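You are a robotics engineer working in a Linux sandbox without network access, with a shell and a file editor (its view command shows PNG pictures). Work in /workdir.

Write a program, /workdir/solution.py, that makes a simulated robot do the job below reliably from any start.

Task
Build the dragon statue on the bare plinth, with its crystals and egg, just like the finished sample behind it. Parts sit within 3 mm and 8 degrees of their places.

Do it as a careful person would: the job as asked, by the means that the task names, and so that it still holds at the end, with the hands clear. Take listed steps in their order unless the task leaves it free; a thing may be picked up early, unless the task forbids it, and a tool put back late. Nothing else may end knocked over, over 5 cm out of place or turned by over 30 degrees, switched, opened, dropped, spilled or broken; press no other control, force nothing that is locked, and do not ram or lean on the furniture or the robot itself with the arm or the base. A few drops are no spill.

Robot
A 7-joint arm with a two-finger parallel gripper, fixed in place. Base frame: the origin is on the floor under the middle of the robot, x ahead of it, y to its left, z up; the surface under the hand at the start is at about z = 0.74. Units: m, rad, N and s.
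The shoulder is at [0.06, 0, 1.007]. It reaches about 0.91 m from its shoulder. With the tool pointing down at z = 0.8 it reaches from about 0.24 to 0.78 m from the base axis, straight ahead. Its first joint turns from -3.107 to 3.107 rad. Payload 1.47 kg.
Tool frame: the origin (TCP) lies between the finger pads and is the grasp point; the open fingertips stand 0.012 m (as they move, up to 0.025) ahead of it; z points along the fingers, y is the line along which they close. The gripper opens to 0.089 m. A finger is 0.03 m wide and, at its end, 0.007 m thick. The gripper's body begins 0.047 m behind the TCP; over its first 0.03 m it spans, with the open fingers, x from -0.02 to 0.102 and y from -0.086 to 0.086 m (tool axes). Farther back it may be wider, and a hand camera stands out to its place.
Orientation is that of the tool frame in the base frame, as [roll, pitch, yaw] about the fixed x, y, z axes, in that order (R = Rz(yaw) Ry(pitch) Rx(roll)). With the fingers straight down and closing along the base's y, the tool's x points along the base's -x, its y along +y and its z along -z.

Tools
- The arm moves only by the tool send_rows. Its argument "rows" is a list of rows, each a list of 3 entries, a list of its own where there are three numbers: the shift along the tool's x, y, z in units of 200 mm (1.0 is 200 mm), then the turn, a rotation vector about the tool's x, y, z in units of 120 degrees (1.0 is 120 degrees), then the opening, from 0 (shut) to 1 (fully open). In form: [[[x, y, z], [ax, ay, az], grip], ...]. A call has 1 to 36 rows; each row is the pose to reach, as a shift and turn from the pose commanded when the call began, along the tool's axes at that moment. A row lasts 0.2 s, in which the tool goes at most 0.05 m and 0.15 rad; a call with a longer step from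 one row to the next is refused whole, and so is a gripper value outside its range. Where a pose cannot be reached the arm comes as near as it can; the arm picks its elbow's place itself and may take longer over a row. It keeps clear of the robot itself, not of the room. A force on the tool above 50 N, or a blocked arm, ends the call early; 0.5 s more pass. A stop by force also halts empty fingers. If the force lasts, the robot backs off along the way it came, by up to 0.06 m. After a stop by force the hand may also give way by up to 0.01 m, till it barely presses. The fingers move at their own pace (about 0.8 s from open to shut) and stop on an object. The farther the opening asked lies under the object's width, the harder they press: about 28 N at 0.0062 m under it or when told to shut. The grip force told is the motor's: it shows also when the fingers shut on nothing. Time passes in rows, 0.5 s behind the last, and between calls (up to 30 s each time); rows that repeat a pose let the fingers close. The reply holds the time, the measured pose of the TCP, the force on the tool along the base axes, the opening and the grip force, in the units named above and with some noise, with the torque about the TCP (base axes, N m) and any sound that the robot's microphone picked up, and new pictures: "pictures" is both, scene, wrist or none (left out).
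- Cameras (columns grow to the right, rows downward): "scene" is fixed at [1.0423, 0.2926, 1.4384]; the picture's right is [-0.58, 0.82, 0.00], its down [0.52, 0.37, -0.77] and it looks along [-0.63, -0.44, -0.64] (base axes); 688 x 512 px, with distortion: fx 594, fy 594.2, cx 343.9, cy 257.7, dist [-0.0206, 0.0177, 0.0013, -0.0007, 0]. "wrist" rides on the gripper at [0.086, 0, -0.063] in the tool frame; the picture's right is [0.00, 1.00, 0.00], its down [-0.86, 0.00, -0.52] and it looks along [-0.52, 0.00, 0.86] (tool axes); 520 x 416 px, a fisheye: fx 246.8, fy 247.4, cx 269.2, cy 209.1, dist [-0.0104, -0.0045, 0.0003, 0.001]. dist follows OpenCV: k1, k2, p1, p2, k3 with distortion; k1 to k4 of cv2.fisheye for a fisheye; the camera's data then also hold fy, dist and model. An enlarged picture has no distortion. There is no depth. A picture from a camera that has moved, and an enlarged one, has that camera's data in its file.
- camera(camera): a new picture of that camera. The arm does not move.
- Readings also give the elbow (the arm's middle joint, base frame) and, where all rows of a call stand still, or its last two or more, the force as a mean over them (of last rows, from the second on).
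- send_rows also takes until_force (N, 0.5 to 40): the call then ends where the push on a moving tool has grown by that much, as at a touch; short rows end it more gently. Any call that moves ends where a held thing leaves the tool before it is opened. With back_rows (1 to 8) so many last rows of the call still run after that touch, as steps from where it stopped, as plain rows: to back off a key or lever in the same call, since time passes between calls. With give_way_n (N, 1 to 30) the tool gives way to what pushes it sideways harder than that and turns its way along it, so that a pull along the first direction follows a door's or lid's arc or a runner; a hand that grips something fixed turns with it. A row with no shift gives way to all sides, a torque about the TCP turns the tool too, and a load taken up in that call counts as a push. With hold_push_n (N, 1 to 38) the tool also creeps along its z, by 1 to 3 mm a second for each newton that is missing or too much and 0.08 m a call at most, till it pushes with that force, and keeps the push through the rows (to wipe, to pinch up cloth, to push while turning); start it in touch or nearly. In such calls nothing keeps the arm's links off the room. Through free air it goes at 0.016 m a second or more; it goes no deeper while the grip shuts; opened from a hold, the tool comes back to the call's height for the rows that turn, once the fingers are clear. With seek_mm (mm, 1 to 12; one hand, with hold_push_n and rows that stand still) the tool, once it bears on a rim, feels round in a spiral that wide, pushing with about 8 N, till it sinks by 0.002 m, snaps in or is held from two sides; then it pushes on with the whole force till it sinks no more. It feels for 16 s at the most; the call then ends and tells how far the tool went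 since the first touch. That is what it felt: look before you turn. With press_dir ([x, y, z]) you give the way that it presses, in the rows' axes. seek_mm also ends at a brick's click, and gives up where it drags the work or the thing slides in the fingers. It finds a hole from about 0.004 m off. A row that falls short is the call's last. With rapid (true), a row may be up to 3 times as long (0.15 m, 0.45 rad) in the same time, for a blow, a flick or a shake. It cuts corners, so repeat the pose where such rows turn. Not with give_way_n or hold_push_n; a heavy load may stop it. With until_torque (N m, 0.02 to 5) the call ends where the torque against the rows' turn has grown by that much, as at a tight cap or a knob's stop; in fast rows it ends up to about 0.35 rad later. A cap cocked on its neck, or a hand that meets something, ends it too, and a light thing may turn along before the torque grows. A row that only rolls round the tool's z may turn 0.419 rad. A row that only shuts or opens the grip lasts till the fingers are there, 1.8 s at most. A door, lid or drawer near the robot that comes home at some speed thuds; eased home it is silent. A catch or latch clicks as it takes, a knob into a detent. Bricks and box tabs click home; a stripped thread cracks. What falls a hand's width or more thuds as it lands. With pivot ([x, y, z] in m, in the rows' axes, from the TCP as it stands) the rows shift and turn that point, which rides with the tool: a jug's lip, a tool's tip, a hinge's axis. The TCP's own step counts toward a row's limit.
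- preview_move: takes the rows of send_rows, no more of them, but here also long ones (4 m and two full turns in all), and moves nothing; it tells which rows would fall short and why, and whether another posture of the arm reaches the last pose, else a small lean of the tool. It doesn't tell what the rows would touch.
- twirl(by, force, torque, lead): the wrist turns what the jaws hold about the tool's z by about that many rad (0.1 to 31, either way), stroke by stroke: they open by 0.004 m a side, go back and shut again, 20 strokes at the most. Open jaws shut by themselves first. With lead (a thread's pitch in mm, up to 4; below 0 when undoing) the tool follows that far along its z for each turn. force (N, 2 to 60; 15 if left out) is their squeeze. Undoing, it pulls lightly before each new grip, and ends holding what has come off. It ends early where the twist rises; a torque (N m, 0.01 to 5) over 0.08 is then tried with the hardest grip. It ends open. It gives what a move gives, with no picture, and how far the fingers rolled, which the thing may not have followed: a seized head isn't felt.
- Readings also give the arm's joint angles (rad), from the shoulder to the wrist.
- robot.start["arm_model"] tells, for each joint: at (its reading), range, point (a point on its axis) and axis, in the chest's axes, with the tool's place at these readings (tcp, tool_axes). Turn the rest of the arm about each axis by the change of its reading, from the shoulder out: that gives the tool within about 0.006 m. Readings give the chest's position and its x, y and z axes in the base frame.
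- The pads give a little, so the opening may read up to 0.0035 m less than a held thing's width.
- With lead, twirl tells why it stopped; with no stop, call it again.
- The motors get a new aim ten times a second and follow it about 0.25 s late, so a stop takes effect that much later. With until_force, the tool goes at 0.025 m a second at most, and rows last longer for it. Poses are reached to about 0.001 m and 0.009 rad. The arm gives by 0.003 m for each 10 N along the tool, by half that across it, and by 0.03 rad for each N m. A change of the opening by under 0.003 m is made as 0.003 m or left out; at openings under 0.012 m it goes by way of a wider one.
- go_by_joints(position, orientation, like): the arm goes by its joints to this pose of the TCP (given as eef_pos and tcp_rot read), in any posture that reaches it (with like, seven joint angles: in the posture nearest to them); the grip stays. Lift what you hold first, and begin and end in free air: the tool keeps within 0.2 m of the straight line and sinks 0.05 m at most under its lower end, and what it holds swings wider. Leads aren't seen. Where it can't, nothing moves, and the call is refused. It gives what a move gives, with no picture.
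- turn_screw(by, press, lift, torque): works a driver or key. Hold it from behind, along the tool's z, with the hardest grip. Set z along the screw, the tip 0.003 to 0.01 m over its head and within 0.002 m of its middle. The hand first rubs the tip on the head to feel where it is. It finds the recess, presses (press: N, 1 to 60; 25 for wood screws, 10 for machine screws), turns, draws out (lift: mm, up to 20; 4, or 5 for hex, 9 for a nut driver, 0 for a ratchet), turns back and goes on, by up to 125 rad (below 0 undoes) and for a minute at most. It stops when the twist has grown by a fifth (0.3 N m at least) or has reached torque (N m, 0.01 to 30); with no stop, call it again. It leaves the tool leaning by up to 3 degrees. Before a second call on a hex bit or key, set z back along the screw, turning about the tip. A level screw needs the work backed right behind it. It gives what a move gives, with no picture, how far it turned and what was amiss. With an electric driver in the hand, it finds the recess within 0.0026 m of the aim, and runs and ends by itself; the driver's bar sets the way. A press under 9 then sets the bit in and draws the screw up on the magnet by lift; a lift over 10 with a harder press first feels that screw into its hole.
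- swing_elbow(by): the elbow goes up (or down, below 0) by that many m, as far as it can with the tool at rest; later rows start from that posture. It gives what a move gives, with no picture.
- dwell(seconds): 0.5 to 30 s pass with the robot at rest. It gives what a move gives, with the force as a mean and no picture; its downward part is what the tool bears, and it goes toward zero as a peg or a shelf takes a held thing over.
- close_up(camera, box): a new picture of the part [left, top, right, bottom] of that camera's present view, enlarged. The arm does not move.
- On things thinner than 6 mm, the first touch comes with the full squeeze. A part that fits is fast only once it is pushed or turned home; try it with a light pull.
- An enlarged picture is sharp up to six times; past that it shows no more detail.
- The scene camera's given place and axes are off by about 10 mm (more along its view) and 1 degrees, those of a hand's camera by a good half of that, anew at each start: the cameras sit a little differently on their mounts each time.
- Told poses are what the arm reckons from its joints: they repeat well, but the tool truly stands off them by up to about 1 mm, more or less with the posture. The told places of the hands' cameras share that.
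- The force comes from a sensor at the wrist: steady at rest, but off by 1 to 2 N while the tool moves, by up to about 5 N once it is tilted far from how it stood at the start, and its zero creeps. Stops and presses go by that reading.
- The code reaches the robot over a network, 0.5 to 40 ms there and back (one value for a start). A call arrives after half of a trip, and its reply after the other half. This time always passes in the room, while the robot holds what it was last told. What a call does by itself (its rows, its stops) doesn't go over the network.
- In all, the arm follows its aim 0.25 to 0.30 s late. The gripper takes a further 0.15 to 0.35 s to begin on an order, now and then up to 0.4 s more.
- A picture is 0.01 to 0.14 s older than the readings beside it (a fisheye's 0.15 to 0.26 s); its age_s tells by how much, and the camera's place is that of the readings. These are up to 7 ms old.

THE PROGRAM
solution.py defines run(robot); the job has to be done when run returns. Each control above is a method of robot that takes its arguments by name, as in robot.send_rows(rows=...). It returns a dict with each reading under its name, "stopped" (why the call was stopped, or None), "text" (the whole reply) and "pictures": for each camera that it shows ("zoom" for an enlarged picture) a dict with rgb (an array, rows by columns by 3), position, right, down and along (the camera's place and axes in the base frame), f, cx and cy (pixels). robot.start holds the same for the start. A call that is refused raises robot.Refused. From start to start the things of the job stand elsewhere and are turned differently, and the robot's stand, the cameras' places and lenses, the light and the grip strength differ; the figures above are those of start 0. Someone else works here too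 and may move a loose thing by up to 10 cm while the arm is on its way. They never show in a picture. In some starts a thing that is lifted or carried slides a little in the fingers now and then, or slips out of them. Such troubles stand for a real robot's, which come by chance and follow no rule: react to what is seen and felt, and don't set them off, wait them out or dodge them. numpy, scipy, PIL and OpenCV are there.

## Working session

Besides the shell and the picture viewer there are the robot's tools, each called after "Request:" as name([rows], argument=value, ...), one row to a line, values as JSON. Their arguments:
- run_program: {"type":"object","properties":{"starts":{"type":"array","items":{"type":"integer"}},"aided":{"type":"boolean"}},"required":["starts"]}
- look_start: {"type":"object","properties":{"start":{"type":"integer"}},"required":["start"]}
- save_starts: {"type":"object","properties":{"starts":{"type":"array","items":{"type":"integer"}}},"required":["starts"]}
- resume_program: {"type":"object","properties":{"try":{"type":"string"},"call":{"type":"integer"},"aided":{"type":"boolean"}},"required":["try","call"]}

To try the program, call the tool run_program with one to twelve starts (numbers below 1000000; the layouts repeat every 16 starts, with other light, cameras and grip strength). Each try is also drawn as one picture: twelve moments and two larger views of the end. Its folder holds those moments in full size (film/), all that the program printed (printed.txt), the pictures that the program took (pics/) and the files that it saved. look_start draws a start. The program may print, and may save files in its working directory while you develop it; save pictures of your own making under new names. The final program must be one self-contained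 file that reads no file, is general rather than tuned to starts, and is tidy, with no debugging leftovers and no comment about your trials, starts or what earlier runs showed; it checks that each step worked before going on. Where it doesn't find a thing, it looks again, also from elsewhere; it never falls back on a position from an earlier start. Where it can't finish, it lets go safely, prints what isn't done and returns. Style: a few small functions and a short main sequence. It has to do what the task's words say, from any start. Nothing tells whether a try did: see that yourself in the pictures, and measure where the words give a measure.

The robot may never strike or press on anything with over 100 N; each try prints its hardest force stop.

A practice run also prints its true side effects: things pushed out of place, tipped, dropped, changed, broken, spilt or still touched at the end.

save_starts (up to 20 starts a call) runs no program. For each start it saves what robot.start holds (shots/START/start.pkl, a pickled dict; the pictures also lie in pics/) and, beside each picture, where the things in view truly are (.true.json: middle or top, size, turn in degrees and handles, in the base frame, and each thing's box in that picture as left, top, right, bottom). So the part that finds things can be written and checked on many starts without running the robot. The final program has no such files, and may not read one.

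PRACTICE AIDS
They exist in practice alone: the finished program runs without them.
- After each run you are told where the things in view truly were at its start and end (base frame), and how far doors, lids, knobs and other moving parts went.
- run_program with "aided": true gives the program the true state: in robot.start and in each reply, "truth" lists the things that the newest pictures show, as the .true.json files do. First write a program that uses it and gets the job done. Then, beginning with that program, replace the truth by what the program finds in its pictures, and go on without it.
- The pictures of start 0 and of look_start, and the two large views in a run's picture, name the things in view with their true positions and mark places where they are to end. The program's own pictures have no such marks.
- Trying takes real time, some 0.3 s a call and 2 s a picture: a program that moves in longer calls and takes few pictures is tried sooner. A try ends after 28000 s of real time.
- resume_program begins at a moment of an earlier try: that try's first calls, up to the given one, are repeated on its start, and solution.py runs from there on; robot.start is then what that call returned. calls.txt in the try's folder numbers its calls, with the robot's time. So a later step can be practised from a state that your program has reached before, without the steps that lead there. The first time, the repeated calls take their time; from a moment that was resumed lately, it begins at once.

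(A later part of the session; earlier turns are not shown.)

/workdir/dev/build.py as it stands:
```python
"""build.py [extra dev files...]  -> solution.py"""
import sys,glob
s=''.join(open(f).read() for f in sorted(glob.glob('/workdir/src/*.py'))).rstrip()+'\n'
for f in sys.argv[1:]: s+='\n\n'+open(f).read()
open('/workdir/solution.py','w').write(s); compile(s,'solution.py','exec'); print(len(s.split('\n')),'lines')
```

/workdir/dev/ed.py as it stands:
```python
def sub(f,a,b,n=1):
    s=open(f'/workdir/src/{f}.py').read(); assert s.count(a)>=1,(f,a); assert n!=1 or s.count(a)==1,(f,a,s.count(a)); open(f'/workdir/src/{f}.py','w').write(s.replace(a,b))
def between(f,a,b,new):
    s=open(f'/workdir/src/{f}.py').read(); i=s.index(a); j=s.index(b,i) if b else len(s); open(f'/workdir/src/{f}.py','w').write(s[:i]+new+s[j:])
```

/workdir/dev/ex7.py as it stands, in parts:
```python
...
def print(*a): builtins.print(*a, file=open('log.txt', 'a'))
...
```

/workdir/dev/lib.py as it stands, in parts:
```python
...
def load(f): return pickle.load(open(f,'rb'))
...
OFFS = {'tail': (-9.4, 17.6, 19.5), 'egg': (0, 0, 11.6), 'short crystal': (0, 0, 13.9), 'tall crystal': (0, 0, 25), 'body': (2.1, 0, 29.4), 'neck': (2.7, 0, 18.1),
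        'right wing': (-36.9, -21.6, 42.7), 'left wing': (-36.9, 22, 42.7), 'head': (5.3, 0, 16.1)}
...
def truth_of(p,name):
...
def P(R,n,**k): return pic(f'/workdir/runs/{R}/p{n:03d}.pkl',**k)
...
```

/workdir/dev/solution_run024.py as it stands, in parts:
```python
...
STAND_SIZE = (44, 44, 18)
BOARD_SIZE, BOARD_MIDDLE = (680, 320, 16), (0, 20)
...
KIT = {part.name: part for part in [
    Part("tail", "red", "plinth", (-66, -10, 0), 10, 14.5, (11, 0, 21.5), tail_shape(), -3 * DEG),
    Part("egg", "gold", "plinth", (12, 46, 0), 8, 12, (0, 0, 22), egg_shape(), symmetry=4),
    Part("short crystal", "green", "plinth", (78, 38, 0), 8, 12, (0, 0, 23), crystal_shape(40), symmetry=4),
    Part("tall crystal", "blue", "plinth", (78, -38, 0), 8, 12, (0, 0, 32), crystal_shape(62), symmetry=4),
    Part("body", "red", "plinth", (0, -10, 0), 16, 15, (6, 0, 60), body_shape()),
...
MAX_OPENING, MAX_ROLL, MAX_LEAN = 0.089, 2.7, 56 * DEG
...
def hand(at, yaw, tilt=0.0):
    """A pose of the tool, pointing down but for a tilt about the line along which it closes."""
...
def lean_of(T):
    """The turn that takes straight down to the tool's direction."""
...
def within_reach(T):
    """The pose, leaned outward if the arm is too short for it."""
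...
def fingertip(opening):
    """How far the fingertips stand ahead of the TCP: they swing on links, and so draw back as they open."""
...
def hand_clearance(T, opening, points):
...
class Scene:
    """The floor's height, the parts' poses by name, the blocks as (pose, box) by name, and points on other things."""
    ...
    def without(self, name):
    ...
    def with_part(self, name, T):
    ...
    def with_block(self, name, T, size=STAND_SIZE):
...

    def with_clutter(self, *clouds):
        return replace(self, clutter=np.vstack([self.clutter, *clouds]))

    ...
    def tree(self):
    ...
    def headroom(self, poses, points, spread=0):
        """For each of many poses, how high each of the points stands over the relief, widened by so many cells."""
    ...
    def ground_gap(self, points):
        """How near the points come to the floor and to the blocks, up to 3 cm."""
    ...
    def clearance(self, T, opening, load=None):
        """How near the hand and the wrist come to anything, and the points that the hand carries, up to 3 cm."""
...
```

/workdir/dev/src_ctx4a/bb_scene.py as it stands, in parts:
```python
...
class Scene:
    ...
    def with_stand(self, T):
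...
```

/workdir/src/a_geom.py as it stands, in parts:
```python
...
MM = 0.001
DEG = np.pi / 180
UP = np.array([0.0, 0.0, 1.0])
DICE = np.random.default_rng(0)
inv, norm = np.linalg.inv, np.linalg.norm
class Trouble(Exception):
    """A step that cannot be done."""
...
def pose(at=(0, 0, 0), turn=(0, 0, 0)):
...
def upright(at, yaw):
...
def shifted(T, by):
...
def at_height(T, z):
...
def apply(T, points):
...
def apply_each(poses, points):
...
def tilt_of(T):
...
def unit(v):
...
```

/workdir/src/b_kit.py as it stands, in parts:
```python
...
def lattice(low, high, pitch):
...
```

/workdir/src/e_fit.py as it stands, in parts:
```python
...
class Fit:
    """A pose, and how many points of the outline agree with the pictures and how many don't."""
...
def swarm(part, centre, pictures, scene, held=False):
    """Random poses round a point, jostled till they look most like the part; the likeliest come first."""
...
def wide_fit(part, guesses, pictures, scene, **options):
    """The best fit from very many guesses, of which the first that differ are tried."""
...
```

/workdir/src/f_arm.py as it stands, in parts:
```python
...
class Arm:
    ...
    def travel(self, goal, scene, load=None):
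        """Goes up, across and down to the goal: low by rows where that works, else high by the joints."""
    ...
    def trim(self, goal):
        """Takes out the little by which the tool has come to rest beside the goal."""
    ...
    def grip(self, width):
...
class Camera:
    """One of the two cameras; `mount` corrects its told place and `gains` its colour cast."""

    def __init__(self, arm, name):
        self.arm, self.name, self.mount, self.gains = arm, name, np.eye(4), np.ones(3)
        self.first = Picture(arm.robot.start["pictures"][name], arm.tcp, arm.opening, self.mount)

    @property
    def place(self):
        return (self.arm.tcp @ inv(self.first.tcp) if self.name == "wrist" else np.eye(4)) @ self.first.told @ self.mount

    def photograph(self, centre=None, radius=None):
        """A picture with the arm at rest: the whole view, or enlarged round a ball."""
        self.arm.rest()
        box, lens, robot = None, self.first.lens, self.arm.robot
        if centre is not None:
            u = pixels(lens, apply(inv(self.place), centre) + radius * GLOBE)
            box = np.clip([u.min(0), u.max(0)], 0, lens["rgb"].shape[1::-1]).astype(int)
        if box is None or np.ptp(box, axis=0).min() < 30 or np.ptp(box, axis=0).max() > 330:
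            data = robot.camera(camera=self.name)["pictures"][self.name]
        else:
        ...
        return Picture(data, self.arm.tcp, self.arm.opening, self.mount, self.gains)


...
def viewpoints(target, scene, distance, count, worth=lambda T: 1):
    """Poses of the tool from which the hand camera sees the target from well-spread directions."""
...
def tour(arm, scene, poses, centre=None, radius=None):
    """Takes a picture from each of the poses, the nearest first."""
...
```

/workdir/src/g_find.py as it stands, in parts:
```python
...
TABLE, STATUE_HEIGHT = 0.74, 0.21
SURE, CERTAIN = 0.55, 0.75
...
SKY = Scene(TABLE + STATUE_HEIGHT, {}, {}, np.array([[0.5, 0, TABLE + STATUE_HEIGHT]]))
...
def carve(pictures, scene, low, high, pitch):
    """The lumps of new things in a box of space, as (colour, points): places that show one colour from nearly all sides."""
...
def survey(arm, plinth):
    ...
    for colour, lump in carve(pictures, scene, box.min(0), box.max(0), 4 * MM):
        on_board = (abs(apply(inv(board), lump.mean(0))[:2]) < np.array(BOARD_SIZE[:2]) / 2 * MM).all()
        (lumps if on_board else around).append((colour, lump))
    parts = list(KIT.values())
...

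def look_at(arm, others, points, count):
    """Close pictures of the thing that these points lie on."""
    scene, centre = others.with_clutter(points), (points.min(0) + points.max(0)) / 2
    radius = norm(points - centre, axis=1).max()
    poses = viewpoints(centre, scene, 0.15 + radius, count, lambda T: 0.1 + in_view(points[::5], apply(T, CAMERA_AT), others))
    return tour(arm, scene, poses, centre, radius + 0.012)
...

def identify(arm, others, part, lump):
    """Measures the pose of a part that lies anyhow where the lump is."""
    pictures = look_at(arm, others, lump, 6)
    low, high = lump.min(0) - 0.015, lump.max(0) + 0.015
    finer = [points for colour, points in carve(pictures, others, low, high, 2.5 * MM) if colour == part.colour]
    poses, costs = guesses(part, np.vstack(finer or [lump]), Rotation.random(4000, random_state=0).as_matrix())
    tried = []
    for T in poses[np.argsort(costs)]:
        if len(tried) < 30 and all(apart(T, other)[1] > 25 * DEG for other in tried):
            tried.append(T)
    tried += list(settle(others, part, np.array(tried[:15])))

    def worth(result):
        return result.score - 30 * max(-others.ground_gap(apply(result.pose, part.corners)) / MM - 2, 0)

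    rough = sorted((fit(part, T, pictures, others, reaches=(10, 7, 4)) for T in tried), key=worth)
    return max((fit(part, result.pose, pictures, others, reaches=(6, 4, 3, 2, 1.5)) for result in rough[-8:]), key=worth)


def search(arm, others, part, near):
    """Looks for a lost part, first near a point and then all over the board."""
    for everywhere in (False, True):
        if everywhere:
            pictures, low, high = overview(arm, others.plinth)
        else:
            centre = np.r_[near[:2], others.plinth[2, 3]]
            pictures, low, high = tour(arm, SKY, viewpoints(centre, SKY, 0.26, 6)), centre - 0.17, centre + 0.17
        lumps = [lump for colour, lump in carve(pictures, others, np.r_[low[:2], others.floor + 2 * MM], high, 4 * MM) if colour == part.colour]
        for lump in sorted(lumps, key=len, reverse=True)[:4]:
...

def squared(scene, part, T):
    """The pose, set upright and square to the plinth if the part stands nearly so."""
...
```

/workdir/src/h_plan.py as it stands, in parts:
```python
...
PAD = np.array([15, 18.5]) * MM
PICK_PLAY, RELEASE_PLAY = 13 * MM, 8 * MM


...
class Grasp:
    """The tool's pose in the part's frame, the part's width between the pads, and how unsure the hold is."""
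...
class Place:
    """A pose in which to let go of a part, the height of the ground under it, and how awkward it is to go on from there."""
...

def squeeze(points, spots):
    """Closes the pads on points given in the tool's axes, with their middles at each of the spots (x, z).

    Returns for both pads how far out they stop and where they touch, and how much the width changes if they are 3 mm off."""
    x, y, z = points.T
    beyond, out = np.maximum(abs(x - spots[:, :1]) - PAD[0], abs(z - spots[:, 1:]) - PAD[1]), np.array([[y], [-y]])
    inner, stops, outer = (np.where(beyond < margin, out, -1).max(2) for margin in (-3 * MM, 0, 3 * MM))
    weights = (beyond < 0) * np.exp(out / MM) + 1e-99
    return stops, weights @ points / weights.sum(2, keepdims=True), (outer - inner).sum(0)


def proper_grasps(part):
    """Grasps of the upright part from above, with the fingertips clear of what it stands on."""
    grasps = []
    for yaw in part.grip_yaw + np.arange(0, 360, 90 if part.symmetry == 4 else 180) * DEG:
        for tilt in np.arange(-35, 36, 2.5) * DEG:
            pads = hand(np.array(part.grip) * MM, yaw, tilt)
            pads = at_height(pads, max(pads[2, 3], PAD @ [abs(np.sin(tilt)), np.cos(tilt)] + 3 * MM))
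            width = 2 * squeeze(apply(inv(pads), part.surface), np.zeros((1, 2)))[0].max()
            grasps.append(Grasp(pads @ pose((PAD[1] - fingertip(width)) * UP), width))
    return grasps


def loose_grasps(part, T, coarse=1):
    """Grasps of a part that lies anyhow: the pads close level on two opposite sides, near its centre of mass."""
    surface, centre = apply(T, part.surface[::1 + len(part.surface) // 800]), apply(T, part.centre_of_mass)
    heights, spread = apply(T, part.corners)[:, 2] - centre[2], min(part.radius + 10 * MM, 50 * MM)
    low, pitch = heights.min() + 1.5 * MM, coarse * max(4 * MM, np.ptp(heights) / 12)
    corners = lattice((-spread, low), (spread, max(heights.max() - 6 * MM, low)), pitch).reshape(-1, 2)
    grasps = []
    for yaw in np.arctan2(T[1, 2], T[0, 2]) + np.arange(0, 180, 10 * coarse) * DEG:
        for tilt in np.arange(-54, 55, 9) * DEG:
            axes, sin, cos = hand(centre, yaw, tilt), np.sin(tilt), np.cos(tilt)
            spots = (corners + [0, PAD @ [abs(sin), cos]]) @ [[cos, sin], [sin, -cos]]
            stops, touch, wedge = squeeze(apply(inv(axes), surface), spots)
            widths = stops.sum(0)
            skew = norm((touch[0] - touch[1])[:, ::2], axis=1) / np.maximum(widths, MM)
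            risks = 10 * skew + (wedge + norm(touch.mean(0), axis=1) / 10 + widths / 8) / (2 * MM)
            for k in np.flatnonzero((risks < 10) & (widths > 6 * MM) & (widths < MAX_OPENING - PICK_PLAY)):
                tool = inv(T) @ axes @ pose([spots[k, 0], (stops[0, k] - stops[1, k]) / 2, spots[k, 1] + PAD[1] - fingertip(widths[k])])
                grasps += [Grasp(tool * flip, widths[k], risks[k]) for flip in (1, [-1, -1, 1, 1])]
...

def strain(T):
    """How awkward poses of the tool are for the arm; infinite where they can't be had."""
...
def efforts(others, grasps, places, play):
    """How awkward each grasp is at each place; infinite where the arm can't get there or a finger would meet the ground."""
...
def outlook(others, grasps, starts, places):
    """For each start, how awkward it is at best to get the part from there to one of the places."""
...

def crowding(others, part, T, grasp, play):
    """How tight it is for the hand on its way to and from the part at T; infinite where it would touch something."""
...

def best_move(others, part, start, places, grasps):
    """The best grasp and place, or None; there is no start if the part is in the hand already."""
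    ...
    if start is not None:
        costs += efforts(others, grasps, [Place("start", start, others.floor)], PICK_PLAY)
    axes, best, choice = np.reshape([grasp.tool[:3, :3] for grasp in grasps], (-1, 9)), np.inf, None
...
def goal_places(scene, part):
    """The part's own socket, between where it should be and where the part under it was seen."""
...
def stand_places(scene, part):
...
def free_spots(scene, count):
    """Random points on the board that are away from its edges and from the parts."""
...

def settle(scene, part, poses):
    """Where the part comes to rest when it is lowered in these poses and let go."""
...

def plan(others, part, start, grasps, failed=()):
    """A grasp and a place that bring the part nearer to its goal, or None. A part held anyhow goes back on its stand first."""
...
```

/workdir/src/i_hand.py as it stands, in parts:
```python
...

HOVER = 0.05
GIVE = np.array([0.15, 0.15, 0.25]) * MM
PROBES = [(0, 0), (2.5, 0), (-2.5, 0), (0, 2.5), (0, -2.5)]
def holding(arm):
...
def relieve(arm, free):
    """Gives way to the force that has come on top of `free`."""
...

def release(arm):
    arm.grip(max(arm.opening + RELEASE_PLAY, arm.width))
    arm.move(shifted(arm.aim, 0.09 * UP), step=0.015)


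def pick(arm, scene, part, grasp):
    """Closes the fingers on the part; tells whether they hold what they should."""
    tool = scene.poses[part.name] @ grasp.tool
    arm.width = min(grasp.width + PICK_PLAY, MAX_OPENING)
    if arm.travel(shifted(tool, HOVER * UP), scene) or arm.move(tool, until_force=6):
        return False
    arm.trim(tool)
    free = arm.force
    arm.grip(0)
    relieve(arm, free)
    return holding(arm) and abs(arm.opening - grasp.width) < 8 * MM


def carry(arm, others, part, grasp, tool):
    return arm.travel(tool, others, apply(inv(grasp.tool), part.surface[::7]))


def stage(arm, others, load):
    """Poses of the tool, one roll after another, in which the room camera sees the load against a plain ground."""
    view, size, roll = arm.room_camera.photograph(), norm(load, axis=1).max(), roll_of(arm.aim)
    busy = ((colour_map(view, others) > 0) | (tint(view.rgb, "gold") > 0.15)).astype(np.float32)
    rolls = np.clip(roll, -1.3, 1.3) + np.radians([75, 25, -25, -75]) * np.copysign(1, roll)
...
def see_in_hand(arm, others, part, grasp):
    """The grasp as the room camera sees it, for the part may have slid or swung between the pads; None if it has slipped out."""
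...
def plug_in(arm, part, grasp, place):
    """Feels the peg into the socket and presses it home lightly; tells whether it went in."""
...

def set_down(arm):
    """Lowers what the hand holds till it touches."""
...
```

```bash
cd /workdir && python3 - <<'E'
exec(open('/workdir/dev/ed.py').read())
sub('bb_scene','''    @property
    def stand_top(self):
        return self.floor + (BOARD_SIZE[2] + STAND_SIZE[2]) * MM
''','''    @property
    def board_top(self):
        return self.floor + BOARD_SIZE[2] * MM

    @property
    def stand_top(self):
        return self.board_top + STAND_SIZE[2] * MM

    def over_board(self, point):
        board, box = self.blocks["board"]
        return (abs(apply(inv(board), point)) < box[0, 1])[:2].all()
''')
sub('bb_scene','''    def with_clutter(''','''    def with_stand(self, part, T):
        """The scene with the stand of a part that stands at T, and the post on which a wing leans."""
        scene, post = self.with_block(part.name, T), T @ upright((0, 0, 0), part.grip_yaw) @ pose(np.array(WING_POST) * MM)
        return scene.with_block("post of the " + part.name, post, POST_SIZE) if "wing" in part.name else scene

    def with_clutter(''')
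sub('g_find','''        on_board = (abs(apply(inv(board), lump.mean(0))[:2]) < np.array(BOARD_SIZE[:2]) / 2 * MM).all()
        (lumps if on_board else around).append((colour, lump))''','''        (lumps if scene.over_board(lump.mean(0)) else around).append((colour, lump))''')
sub('g_find','''def look_at(arm, others, points, count):
    """Close pictures of the thing that these points lie on."""''','''def look_at(arm, others, points, count, radius=0):
    """Close pictures of the thing that these points lie on, which is at least so large."""''')
sub('g_find','''    radius = norm(points - centre, axis=1).max()
    poses = viewpoints(centre, scene''','''    radius = norm(points - centre, axis=1).max(initial=radius)
    poses = viewpoints(centre, scene''')
between('g_find','def identify(','def squared','''def identify(arm, others, part, lump):
    """Measures the pose of a part that lies anyhow where the lump is; looks twice if that is doubtful."""
    best = Fit(pose(lump.mean(0)))
    for _ in range(2):
        if len(pictures := look_at(arm, others, lump, 6, part.radius)) > 2:
            result = wide_fit(part, swarm(part, lump.mean(0), pictures, others), pictures, others)
            best = max(best, result, key=lambda result: result.share)
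        if not 0.4 < best.share < CERTAIN:
            break
        lump = apply(best.pose, part.surface)
    return best


def search(arm, others, part, near):
    """Looks for a lost part near a point, then on and around the board. What stands upright off the board is the sample's."""
    spots = apply(others.plinth, lattice((-0.26, -0.2, 0), (0.26, 0.06, 0), 0.26).reshape(-1, 3))
    for centre in [np.r_[near[:2], spots[0, 2]], *spots[np.argsort(norm(spots - near, axis=1))]]:
        if len(pictures := tour(arm, SKY, viewpoints(centre, SKY, 0.26, 6))) < 3:
            continue
        lumps = carve(pictures, others, np.r_[centre[:2] - 0.18, others.floor + 2 * MM], centre + 0.18, 4 * MM)
        for lump in sorted((lump for colour, lump in lumps if colour == part.colour), key=len, reverse=True)[:3]:
            result = identify(arm, others, part, lump)
            if result.share > SURE and (tilt_of(result.pose) > 8 * DEG or others.over_board(result.pose[:3, 3])):
                return result.pose
    return None


''')
between('h_plan','def squeeze(','def strain(','''def squeeze(points, spots):
    """Closes the pads on points given in the tool's axes, with their middles at each of the spots (x, z).

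    Returns for both pads how far out they stop, and where (x, z) the part bulges most on or just beside them."""
    x, y, z = points.T
    beyond, out = np.maximum(abs(x - spots[:, :1]) - PAD[0], abs(z - spots[:, 1:]) - PAD[1]), np.array([[y], [-y]])
    weights = (beyond < 3 * MM) * np.exp(out / MM) + 1e-99
    return np.where(beyond < 0, out, -1).max(2), weights @ points[:, ::2] / weights.sum(2, keepdims=True)


def proper_grasps(part):
    """Grasps of the upright part from above, with the fingertips clear of what it stands on."""
    grasps = []
    for yaw in part.grip_yaw + np.arange(0, 360, 90 if part.symmetry == 4 else 180) * DEG:
        for tilt in np.arange(-35, 36, 2.5) * DEG:
            pads = hand(np.array(part.grip) * MM, yaw, tilt)
            pads = at_height(pads, max(pads[2, 3], PAD @ [abs(np.sin(tilt)), np.cos(tilt)] + 3 * MM))
            width = 2 * squeeze(apply(inv(pads), part.surface), np.zeros((1, 2)))[0].max()
            grasps.append(Grasp(pads @ pose((PAD[1] - fingertip(width)) * UP), width))
    return grasps


def loose_grasps(part, T):
    """Grasps of a part that lies anyhow: the pads close level on two opposite bulges, which lie well inside their edges."""
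    solid, centre = apply(T, part.solid[::1 + len(part.solid) // 2500]), apply(T, part.centre_of_mass)
    heights, pitch = solid[:, 2] - centre[2], np.clip(part.radius / 15, 1.5 * MM, 4 * MM)
    spread, low = min(part.radius + 10 * MM, 60 * MM), heights.min() + 1.5 * MM - 3 * pitch
    corners = lattice((-spread, low), (spread, heights.max() - 6 * MM), pitch).reshape(-1, 2)
    grasps = []
    for yaw in np.arctan2(T[1, 2], T[0, 2]) + np.arange(0, 180, 10) * DEG:
        for tilt in TILTS:
            axes, sin, cos = hand(centre, yaw, tilt), np.sin(tilt), np.cos(tilt)
            spots = (corners + [0, PAD @ [abs(sin), cos]]) @ [[cos, sin], [sin, -cos]]
            stops, bulges = squeeze(apply(inv(axes), solid), spots)
            widths, margins = stops.sum(0), (PAD - abs(bulges - spots)).min((0, 2)) / MM
            skews = norm(bulges[0] - bulges[1], axis=1) / np.maximum(widths, MM)
            risks = 15 * skews + np.maximum(8 - margins, 0) + (norm(bulges.mean(0), axis=1) + widths) / (20 * MM)
            for k in np.flatnonzero((margins > 3.5) & (skews < 0.3) & (widths > 6 * MM) & (widths < MAX_OPENING - 10 * MM)):
                tool = inv(T) @ axes @ pose([spots[k, 0], (stops[0, k] - stops[1, k]) / 2, spots[k, 1] + PAD[1] - fingertip(widths[k])])
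                grasps += [Grasp(tool * flip, widths[k], risks[k]) for flip in (1, [-1, -1, 1, 1])]
    return grasps


''')
sub('h_plan','PICK_PLAY, RELEASE_PLAY = 13 * MM, 8 * MM\n','PICK_PLAY, RELEASE_PLAY, HOVER = 13 * MM, 8 * MM, 0.05\nTILTS = np.arange(-55, 56, 11) * DEG\n')
sub('i_hand','HOVER = 0.05\n','')
between('h_plan','def crowding(','def best_move(','''def backed(tool, by=HOVER):
    return tool @ pose(-by * UP)


def crowding(others, part, T, grasp, play):
    """How tight it is for the hand, which comes and goes along its fingers and takes the part straight up or down.

    It is infinite where the hand would touch something."""
    opening, tool, own = min(grasp.width + play, MAX_OPENING), T @ grasp.tool, apply(T, part.surface)
    empty = [backed(tool, by) for by in (0, 0.015, 0.03, HOVER)] + [shifted(backed(tool), rise * UP) for rise in (0.025, 0.05)]
    laden = [shifted(tool, rise * UP) for rise in (0.02, 0.04, 0.07, 0.1)]
    if min(others.clearance(tool, width) for width in (opening, grasp.width)) < 0.5 * MM:
        return np.inf
    gaps = np.array([min(hand_clearance(within_reach(T), opening, points) for T in way)
                     for way, points in ((empty, own), (empty + laden, others.things))]) / MM
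    return np.inf if gaps.min() < 0.5 else max(0, *([4, 10] - gaps))


''')
sub('h_plan','''[Place("start", start, others.floor)], PICK_PLAY)''','''[Place("start", start, min(others.board_top, apply(start, part.solid)[:, 2].min()))], PICK_PLAY)''')
between('h_plan','def settle(','def plan(','''def settle(part, turns):
    """How the part comes to lie on level ground when it is let go in each of these turns."""
    points = part.solid[ConvexHull(part.solid).vertices] - part.centre_of_mass
    for step in np.linspace(0.12, 0, 150):
        feet = turns @ pose(points[(turns[:, 2, :3] @ points.T).argmin(1)])
        turns = pose(turn=step * np.cross(unit(feet[:, :3, 3]), UP)) @ turns
    return turns


def ways_to_lie(part, grasps):
    """The commonest ways in which the part lies once one of the grasps lets it go, each with turns from which it gets there."""
    tools = np.array([grasps[k].tool for k in DICE.integers(len(grasps), size=500)])
    turns = np.array([hand((0, 0, 0), 0, tilt) for tilt in DICE.choice(TILTS, len(tools))]) @ inv(tools)
    turns[:, :3, 3] = 0
    rests, *nudged = (settle(part, pose(turn=DICE.normal(0, size * DEG, (len(turns), 3))) @ turns) for size in (0, 8, 8))
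    left = np.all([(rests * other)[:, 2].sum(1) > np.cos(12 * DEG) for other in nudged], axis=0)
    for _ in range(5):
        alike = (rests[:, 2] @ rests[:, 2].T > np.cos(12 * DEG)) & left
        rest, members = rests[alike.sum(1).argmax()], alike[alike.sum(1).argmax()]
        if members.any():
            near = turns[members, 2] @ rest[2] > np.cos(15 * DEG)
            yield rest, np.where(near[:, None, None], rest, rest @ inv(rests[members]) @ turns[members])
        left &= ~members


def laid(part, spots, turns):
    """Poses in which the part has these turns, its centre of mass over the spots and its lowest point level with them."""
    poses = turns @ pose(-part.centre_of_mass)
    return pose(spots - apply_each(poses, part.solid)[..., 2].min(1, keepdims=True) * UP) @ poses


def board_places(scene, part, grasps):
    """Places to let go of the part, so that it can be taken better. A flat one may lie on a stand, where the pads get round it."""
    onward, places = stand_places(scene, part) + goal_places(scene, part), []
    some = [grasps[k] for k in DICE.permutation(len(grasps))[:600]]
    for rest, turns in ways_to_lie(part, grasps):
        spots = free_spots(scene, 600)
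        turns, spins = DICE.choice(turns, len(spots)), pose(turn=DICE.uniform(-np.pi, np.pi, (len(spots), 1)) * UP)
        if np.ptp(part.solid @ rest[2, :3]) < STAND_SIZE[2] * MM:
            spots[::2] = DICE.choice([T[:3, 3] for name, (T, _) in scene.blocks.items() if name in KIT], len(spots[::2]))
            turns[::2] = rest
        releases, rests = laid(part, spots, spins @ turns), laid(part, spots, spins @ rest)
        clear = np.all([scene.headroom(poses, part.surface[::5], 4).min(1) > -2 * MM for poses in (releases, rests)], axis=0)
        toppling = 2 * np.arccos(np.clip(turns[:, 2] @ rest[2], -1, 1))
        options = [Place("board", T, scene.board_top, cost) for T, cost in zip(releases[clear], toppling[clear])]
        best = np.argsort(efforts(scene, some, options, RELEASE_PLAY).min(1, initial=99) + DICE.uniform(0, 6, len(options)))[:60]
        ahead = outlook(scene, loose_grasps(part, rest), [Place("rest", T, scene.board_top) for T in rests[clear][best]], onward)
        places += [replace(options[k], cost=options[k].cost + cost) for k, cost in zip(best, ahead)]
    return sorted(places, key=lambda place: place.cost)[:40]


''')
between('i_hand','def release(','def carry(','''def release(arm):
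    arm.grip(max(arm.opening + RELEASE_PLAY, arm.width))
    if not arm.move(backed(arm.aim), step=0.015):
        arm.move(shifted(arm.aim, 0.04 * UP), step=0.02)


def pick(arm, scene, part, grasp):
    """Closes the fingers on the part; tells whether they hold what they should.

    Shutting from wide open would drive their tips into the ground, so they first go only a little under the part's width."""
    tool = scene.poses[part.name] @ grasp.tool
    arm.width = min(grasp.width + PICK_PLAY, MAX_OPENING)
    if arm.travel(backed(tool), scene) or arm.move(tool, until_force=6):
        return False
    arm.trim(tool)
    free = arm.force
    if grasp.width > 0.03:
        arm.grip(grasp.width - 0.011)
        if arm.opening < grasp.width - 8 * MM:
            return False
    arm.grip(0)
    relieve(arm, free)
    return holding(arm) and abs(arm.opening - grasp.width) < 8 * MM


''')
between('i_hand','def set_down(',None,'''def set_down(arm, height=TABLE + 0.015):
    """Lowers what the hand holds till it touches, or the tool is at that height."""
    arm.move(at_height(arm.aim, height), step=4 * MM, until_force=3)


def lay_aside(arm, others, part, grasp):
    """Lays what the hand holds on the board, as far from other things as can be."""
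    spots = free_spots(others, 300)
    carry(arm, others, part, grasp, hand(spots[others.tree.query(spots)[0].argmax()] + 0.15 * UP, 0))
    set_down(arm)


def put(arm, others, part, grasp, place):
    """Puts the held part in the place, or else in the next best one; returns its pose if that was a socket."""
    failed = []
    while holding(arm) and (grasp := see_in_hand(arm, others, part, grasp)):
        if place.name != "board" or "board" in failed or not best_move(others, part, None, [place], [grasp]):
            if not (choice := plan(others, part, None, [grasp], failed)):
                return lay_aside(arm, others, part, grasp)
            place = choice[1]
        tool = place.pose @ grasp.tool
        if not carry(arm, others, part, grasp, shifted(tool, HOVER * UP)):
            if place.name == "board":
                return set_down(arm, tool[2, 3] - 2 * MM)
            if plug_in(arm, part, grasp, place):
                return at_height(place.pose, place.ground)
        failed.append(place.name)
    return None


def move(arm, scene, part):
    """Moves the part a step nearer to its goal; returns the scene as it then should be, without the part if its pose is unsure."""
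    others, start, end = scene.without(part.name), squared(scene, part, scene.poses[part.name]), None
    if not (choice := plan(others, part, start, proper_grasps(part) if tilt_of(start) < 25 * DEG else loose_grasps(part, start))):
        raise Trouble(f"there is no way to take the {part.name}")
    if pick(arm, others.with_part(part.name, start), part, choice[0]):
        arm.move(shifted(arm.aim, 0.025 * UP), step=7 * MM)
        end = put(arm, others, part, *choice)
    release(arm)
    return others if end is None else others.with_part(part.name, end)


''')
E
python3 dev/build.py && cat > dev/t47.py <<'E'
exec(open('/workdir/dev/lib.py').read())
import re
def with_posts(sc,R):
    for n in ('left wing','right wing'):
        T=load(R+'/after_tail.pkl')[0]['poses'].get(n)
        if T is not None: sc=sc.with_stand(KIT[n],T)
    return sc
def down(T): return '%.0f/%.0f'%(tilt_of(T)/DEG,np.degrees(np.arctan2(T[2,1],T[2,0])))
def say(part,T,c):
    if not c: return 'NONE'
    g,pl=c; return f'[{pl.name} c{pl.cost:.0f} {norm(lean_of(T@g.tool))/DEG:.0f}>{norm(lean_of(pl.pose@g.tool))/DEG:.0f} w{g.width/MM:.0f} r{g.risk:.1f} z{(apply(pl.pose,part.solid)[:,2].min()-.756)/MM:.0f}]'
def chain(others,part,T):
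    s=down(T)
    for step in range(4):
        t=time.time(); G=loose_grasps(part,T); c=plan(others,part,T,G); s+=f' n{len(G)} '+say(part,T,c)+'%.0fs'%(time.time()-t)
        if not c or c[1].name!='board': break
        P_=c[1].pose; turn=P_.copy(); turn[:3,3]=0; rest=settle(part,turn[None])
        T=laid(part,np.r_[apply(P_,part.centre_of_mass)[:2],apply(P_,part.solid)[:,2].min()][None],rest)[0]; s+=' '+down(P_)+'~'+down(T)
    return s
if __name__=='__main__':
  seen=set()
  for f in sorted(glob.glob('runs/023*/k*_identify.pkl')):
    d=NS(**load(f)); R=os.path.dirname(f); tr=truth_of(P(R[5:],d.n),d.part)
    if d.part not in sys.argv[1].split(',') or (R,d.part) in seen or not tr or norm(apply(d.pose,np.array(OFFS[d.part])*MM)-tr['centre'])>5*MM or tilt_of(d.pose)<.4: continue
    seen.add((R,d.part)); part=KIT[d.part]; others=with_posts(Scene(**d.others),R); T=d.pose; gap=others.ground_gap(apply(T,part.solid))
    if gap<2*MM: T=shifted(T,-gap*UP)
    print(R[-2:],d.part,chain(others,part,T),flush=True)
E
timeout 560 python3 dev/t47.py tail,egg
```

```text
1586 lines
70 tail 91/52 n7772 NONE5s
70 egg 138/89 n14618 [board c15 0>20 w25 r2.6 z0]6s 118/88~97/90 n10366 [stand c3 44>53 w25 r4.6 z12]1s
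71 tail 144/82 n890 NONE2s
72 tail 161/82 n1852 NONE3s
72 egg 104/26 n10848 [board c12 11>5 w45 r7.3 z-1]6s 99/37~97/37 n10816 [stand c2 55>42 w25 r5.3 z9]1s
73 tail 149/84 n1086 NONE2s
73 egg 125/12 n10504 [board c12 11>9 w25 r1.4 z0]6s 105/12~97/12 n10538 [stand c2 55>42 w25 r5.5 z10]1s
74 tail 59/-102 n2814 [board c14 0>4 w13 r7.0 z-1]5s 55/-103~61/-105 n2804 [stand c0 11>52 w20 r6.4 z3]1s
74 egg 105/39 n9324 [board c14 0>9 w25 r1.3 z-1]6s 97/37~97/37 n10816 [stand c2 55>42 w25 r5.3 z9]1s
75 tail 115/70 n7082 NONE6s
76 egg 105/40 n10858 [board c15 0>8 w25 r1.3 z-1]6s 97/37~97/37 n10816 [stand c2 55>42 w25 r5.3 z9]1s
77 tail 178/-155 n1576 NONE4s
77 egg 105/-78 n10802 [board c20 33>46 w44 r9.9 z-1]8s 97/-90~97/-90 n10358 [board c11 33>5 w45 r6.1 z-1]7s 88/-53~88/-53 n10810 [stand c3 55>33 w25 r2.1 z11]1s
```

```bash
cd /workdir && wc -l src/*.py && ls dev | head -100 && cat src/h_plan.py
```

```text
   79 src/a_geom.py
  138 src/b_kit.py
  206 src/bb_scene.py
   76 src/c_pic.py
   74 src/d_plinth.py
  193 src/e_fit.py
  166 src/f_arm.py
  200 src/g_find.py
  222 src/h_plan.py
  176 src/i_hand.py
   55 src/j_job.py
 1585 total
b_kit_first.py
base.py
build.py
cal4.npy
ed.py
ex1.py
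ex10.py
ex11.py
ex12.py
ex13.py
ex14.py
ex15.py
ex2.py
ex3.py
ex4.py
ex5.py
ex6.py
ex7.py
ex8.py
ex9.py
hooks.py
lg.sh
lib.py
log.sh
model.py
mont.py
mot.py
refine.py
sets.pkl
solution_run024.py
src_ctx4a
src_ctx5a
src_ctx5b
src_ctx6
src_ctx8a
src_run022
sumy.py
t1.py
t10.py
t11.py
t12.py
t13.py
t14.py
t15.py
t16.py
t17.py
t18.py
t19.py
t2.py
t20.py
t21.py
t22.py
t23.py
t24.py
t25.py
t26.py
t27.py
t28.py
t29.py
t3.py
t30.py
t31.py
t32.py
t33.py
t34.py
t35.py
t36.py
t4.py
t40.py
t41.py
t42.py
t43.py
t44.py
t45.py
t46.py
t47.py
t5.py
t6.py
t7.py
t8.py
t9.py
vis.py
# ---------------------------------------------------------------- choosing a grasp and a place

PAD = np.array([15, 18.5]) * MM
PICK_PLAY, RELEASE_PLAY, HOVER = 13 * MM, 8 * MM, 0.05
TILTS = np.arange(-55, 56, 11) * DEG


@dataclass
class Grasp:
    """The tool's pose in the part's frame, the part's width between the pads, and how unsure the hold is."""
    tool: np.ndarray
    width: float
    risk: float = 0


@dataclass
class Place:
    """A pose in which to let go of a part, the height of the ground under it, and how awkward it is to go on from there."""
    name: str
    pose: np.ndarray
    ground: float
    cost: float = 0


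def squeeze(points, spots):
    """Closes the pads on points given in the tool's axes, with their middles at each of the spots (x, z).

    Returns for both pads how far out they stop, and where (x, z) the part bulges most on or just beside them."""
    x, y, z = points.T
    beyond, out = np.maximum(abs(x - spots[:, :1]) - PAD[0], abs(z - spots[:, 1:]) - PAD[1]), np.array([[y], [-y]])
    weights = (beyond < 3 * MM) * np.exp(out / MM) + 1e-99
    return np.where(beyond < 0, out, -1).max(2), weights @ points[:, ::2] / weights.sum(2, keepdims=True)


def proper_grasps(part):
    """Grasps of the upright part from above, with the fingertips clear of what it stands on."""
    grasps = []
    for yaw in part.grip_yaw + np.arange(0, 360, 90 if part.symmetry == 4 else 180) * DEG:
        for tilt in np.arange(-35, 36, 2.5) * DEG:
            pads = hand(np.array(part.grip) * MM, yaw, tilt)
            pads = at_height(pads, max(pads[2, 3], PAD @ [abs(np.sin(tilt)), np.cos(tilt)] + 3 * MM))
            width = 2 * squeeze(apply(inv(pads), part.surface), np.zeros((1, 2)))[0].max()
            grasps.append(Grasp(pads @ pose((PAD[1] - fingertip(width)) * UP), width))
    return grasps


def loose_grasps(part, T):
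    """Grasps of a part that lies anyhow: the pads close level on two opposite bulges, which lie well inside their edges."""
    solid, centre = apply(T, part.solid[::1 + len(part.solid) // 2500]), apply(T, part.centre_of_mass)
    heights, pitch = solid[:, 2] - centre[2], np.clip(part.radius / 15, 1.5 * MM, 4 * MM)
    spread, low = min(part.radius + 10 * MM, 60 * MM), heights.min() + 1.5 * MM - 3 * pitch
    corners = lattice((-spread, low), (spread, heights.max() - 6 * MM), pitch).reshape(-1, 2)
    grasps = []
    for yaw in np.arctan2(T[1, 2], T[0, 2]) + np.arange(0, 180, 10) * DEG:
        for tilt in TILTS:
            axes, sin, cos = hand(centre, yaw, tilt), np.sin(tilt), np.cos(tilt)
            spots = (corners + [0, PAD @ [abs(sin), cos]]) @ [[cos, sin], [sin, -cos]]
            stops, bulges = squeeze(apply(inv(axes), solid), spots)
            widths, margins = stops.sum(0), (PAD - abs(bulges - spots)).min((0, 2)) / MM
            skews = norm(bulges[0] - bulges[1], axis=1) / np.maximum(widths, MM)
            risks = 15 * skews + np.maximum(8 - margins, 0) + (norm(bulges.mean(0), axis=1) + widths) / (20 * MM)
            for k in np.flatnonzero((margins > 3.5) & (skews < 0.3) & (widths > 6 * MM) & (widths < MAX_OPENING - 10 * MM)):
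                tool = inv(T) @ axes @ pose([spots[k, 0], (stops[0, k] - stops[1, k]) / 2, spots[k, 1] + PAD[1] - fingertip(widths[k])])
                grasps += [Grasp(tool * flip, widths[k], risks[k]) for flip in (1, [-1, -1, 1, 1])]
    return grasps


def strain(T):
    """How awkward poses of the tool are for the arm; infinite where they can't be had."""
    lean, roll = np.arccos(np.clip(-T[..., 2, 2], -1, 1)), abs(roll_of(T))
    possible = (lean < MAX_LEAN) & (roll < MAX_ROLL + 0.2) & (spare_reach(shifted(T, 0.04 * UP)) > 0)
    return np.where(possible, 4 * lean + 0.15 * roll + 10 * np.maximum(roll - MAX_ROLL, 0), np.inf)


def efforts(others, grasps, places, play):
    """How awkward each grasp is at each place; infinite where the arm can't get there or a finger would meet the ground."""
    tools, widths = np.reshape([grasp.tool for grasp in grasps], (-1, 4, 4)), np.array([grasp.width for grasp in grasps])
    costs = np.full((len(places), len(grasps)), np.inf)
    for row, place in zip(costs, places):
        T = place.pose @ tools
        lowest = T[:, 2, 3] + fingertip(widths) * T[:, 2, 2] - PAD[0] * abs(T[:, 2, 0]) - (widths / 2 + 13 * MM) * abs(T[:, 2, 1])
        high = lowest > place.ground + 1 * MM
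        row[high] = place.cost + strain(T[high])
        row[row < np.inf] += 6 * ~others.open_to(T[row < np.inf], widths[row < np.inf] + play)
    return costs


def outlook(others, grasps, starts, places):
    """For each start, how awkward it is at best to get the part from there to one of the places."""
    onward = efforts(others, grasps, places, RELEASE_PLAY).min(0, initial=np.inf) + [grasp.risk for grasp in grasps]
    best = np.argsort(onward)[:1500]
    return (efforts(others, [grasps[k] for k in best], starts, PICK_PLAY) + onward[best]).min(1, initial=40)


def backed(tool, by=HOVER):
    return tool @ pose(-by * UP)


def crowding(others, part, T, grasp, play):
    """How tight it is for the hand, which comes and goes along its fingers and takes the part straight up or down.

    It is infinite where the hand would touch something."""
    opening, tool, own = min(grasp.width + play, MAX_OPENING), T @ grasp.tool, apply(T, part.surface)
    empty = [backed(tool, by) for by in (0, 0.015, 0.03, HOVER)] + [shifted(backed(tool), rise * UP) for rise in (0.025, 0.05)]
    laden = [shifted(tool, rise * UP) for rise in (0.02, 0.04, 0.07, 0.1)]
    if min(others.clearance(tool, width) for width in (opening, grasp.width)) < 0.5 * MM:
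        return np.inf
    gaps = np.array([min(hand_clearance(within_reach(T), opening, points) for T in way)
                     for way, points in ((empty, own), (empty + laden, others.things))]) / MM
    return np.inf if gaps.min() < 0.5 else max(0, *([4, 10] - gaps))


def best_move(others, part, start, places, grasps):
    """The best grasp and place, or None; there is no start if the part is in the hand already."""
    costs = efforts(others, grasps, places, RELEASE_PLAY) + [grasp.risk for grasp in grasps]
    if start is not None:
        costs += efforts(others, grasps, [Place("start", start, min(others.board_top, apply(start, part.solid)[:, 2].min()))], PICK_PLAY)
    axes, best, choice = np.reshape([grasp.tool[:3, :3] for grasp in grasps], (-1, 9)), np.inf, None
    for _ in range(300):
        if costs.min(initial=np.inf) >= best:
            break
        i, k = np.unravel_index(costs.argmin(), costs.shape)
        at_start = 0 if start is None else crowding(others, part, start, grasps[k], PICK_PLAY)
        at_end = 0 if at_start == np.inf else crowding(others, part, places[i].pose, grasps[k], RELEASE_PLAY)
        if costs[i, k] + max(at_start, at_end) < best:
            best, choice = costs[i, k] + max(at_start, at_end), (grasps[k], places[i])
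        alike = axes @ axes[k] > 2.999
        costs[:, alike] += min(at_start, 2)
        costs[i, alike] += min(at_end, 2)
        costs[i if at_start < np.inf else slice(None), k] = np.inf
    return choice


def sockets(name, seats, costs, part):
    """Places with the peg in a socket, all the way or far enough to stay there."""
    return [Place(name, shifted(seat, rise * MM * UP), seat[2, 3], cost + rise / 2)
            for seat, cost in zip(seats, costs) for rise in np.arange(0, part.peg_length - 5.5, 2)]


def goal_places(scene, part):
    """The part's own socket, between where it should be and where the part under it was seen."""
    seat = scene.home(part)
    if part.parent in scene.poses:
        seen = halfway(seat, scene.poses[part.parent] @ pose(np.array(part.socket) * MM))
        seat = upright([*seen[:2, 3], seat[2, 3]], heading(seen))
    return sockets("goal", quarter_turns(seat, part.symmetry), [0, 20, 20, 20], part)


def stand_places(scene, part):
    seats = quarter_turns(scene.blocks[part.name][0]) if part.name in scene.blocks else []
    costs = outlook(scene, proper_grasps(part), [Place("stand", T, T[2, 3]) for T in seats], goal_places(scene, part))
    return sockets("stand", seats, costs - costs.min(initial=np.inf), part)


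def free_spots(scene, count):
    """Random points on the board that are away from its edges and from the parts."""
    board, box = scene.blocks["board"]
    spots = apply(board, DICE.uniform(-1, 1, (count, 3)) * (box[0, 1] - [0.055, 0.055, 0]))
    return spots[cKDTree(scene.things[:, :2]).query(spots[:, :2])[0] > 0.05]


def settle(part, turns):
    """How the part comes to lie on level ground when it is let go in each of these turns."""
    points = part.solid[ConvexHull(part.solid).vertices] - part.centre_of_mass
    for step in np.linspace(0.12, 0, 150):
        feet = turns @ pose(points[(turns[:, 2, :3] @ points.T).argmin(1)])
        turns = pose(turn=step * np.cross(unit(feet[:, :3, 3]), UP)) @ turns
    return turns


def ways_to_lie(part, grasps):
    """The commonest ways in which the part lies once one of the grasps lets it go, each with turns from which it gets there."""
    tools = np.array([grasps[k].tool for k in DICE.integers(len(grasps), size=500)])
    turns = np.array([hand((0, 0, 0), 0, tilt) for tilt in DICE.choice(TILTS, len(tools))]) @ inv(tools)
    turns[:, :3, 3] = 0
    rests, *nudged = (settle(part, pose(turn=DICE.normal(0, size * DEG, (len(turns), 3))) @ turns) for size in (0, 8, 8))
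    left = np.all([(rests * other)[:, 2].sum(1) > np.cos(12 * DEG) for other in nudged], axis=0)
    for _ in range(5):
        alike = (rests[:, 2] @ rests[:, 2].T > np.cos(12 * DEG)) & left
        rest, members = rests[alike.sum(1).argmax()], alike[alike.sum(1).argmax()]
        if members.any():
            near = turns[members, 2] @ rest[2] > np.cos(15 * DEG)
            yield rest, np.where(near[:, None, None], rest, rest @ inv(rests[members]) @ turns[members])
        left &= ~members


def laid(part, spots, turns):
    """Poses in which the part has these turns, its centre of mass over the spots and its lowest point level with them."""
    poses = turns @ pose(-part.centre_of_mass)
    return pose(spots - apply_each(poses, part.solid)[..., 2].min(1, keepdims=True) * UP) @ poses


def board_places(scene, part, grasps):
    """Places to let go of the part, so that it can be taken better. A flat one may lie on a stand, where the pads get round it."""
    onward, places = stand_places(scene, part) + goal_places(scene, part), []
    some = [grasps[k] for k in DICE.permutation(len(grasps))[:600]]
    for rest, turns in ways_to_lie(part, grasps):
        spots = free_spots(scene, 600)
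        turns, spins = DICE.choice(turns, len(spots)), pose(turn=DICE.uniform(-np.pi, np.pi, (len(spots), 1)) * UP)
        if np.ptp(part.solid @ rest[2, :3]) < STAND_SIZE[2] * MM:
            spots[::2] = DICE.choice([T[:3, 3] for name, (T, _) in scene.blocks.items() if name in KIT], len(spots[::2]))
            turns[::2] = rest
        releases, rests = laid(part, spots, spins @ turns), laid(part, spots, spins @ rest)
        clear = np.all([scene.headroom(poses, part.surface[::5], 4).min(1) > -2 * MM for poses in (releases, rests)], axis=0)
        toppling = 2 * np.arccos(np.clip(turns[:, 2] @ rest[2], -1, 1))
        options = [Place("board", T, scene.board_top, cost) for T, cost in zip(releases[clear], toppling[clear])]
        best = np.argsort(efforts(scene, some, options, RELEASE_PLAY).min(1, initial=99) + DICE.uniform(0, 6, len(options)))[:60]
        ahead = outlook(scene, loose_grasps(part, rest), [Place("rest", T, scene.board_top) for T in rests[clear][best]], onward)
        places += [replace(options[k], cost=options[k].cost + cost) for k, cost in zip(best, ahead)]
    return sorted(places, key=lambda place: place.cost)[:40]


def plan(others, part, start, grasps, failed=()):
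    """A grasp and a place that bring the part nearer to its goal, or None. A part held anyhow goes back on its stand first."""
    for name in ("goal", "stand", "board") if all(grasp.risk == 0 for grasp in grasps) else ("stand", "goal", "board"):
        if failed.count(name) < 2:
            places = board_places(others, part, grasps) if name == "board" else (goal_places if name == "goal" else stand_places)(others, part)
            if choice := best_move(others, part, start, places, grasps):
                return choice
    return None
```

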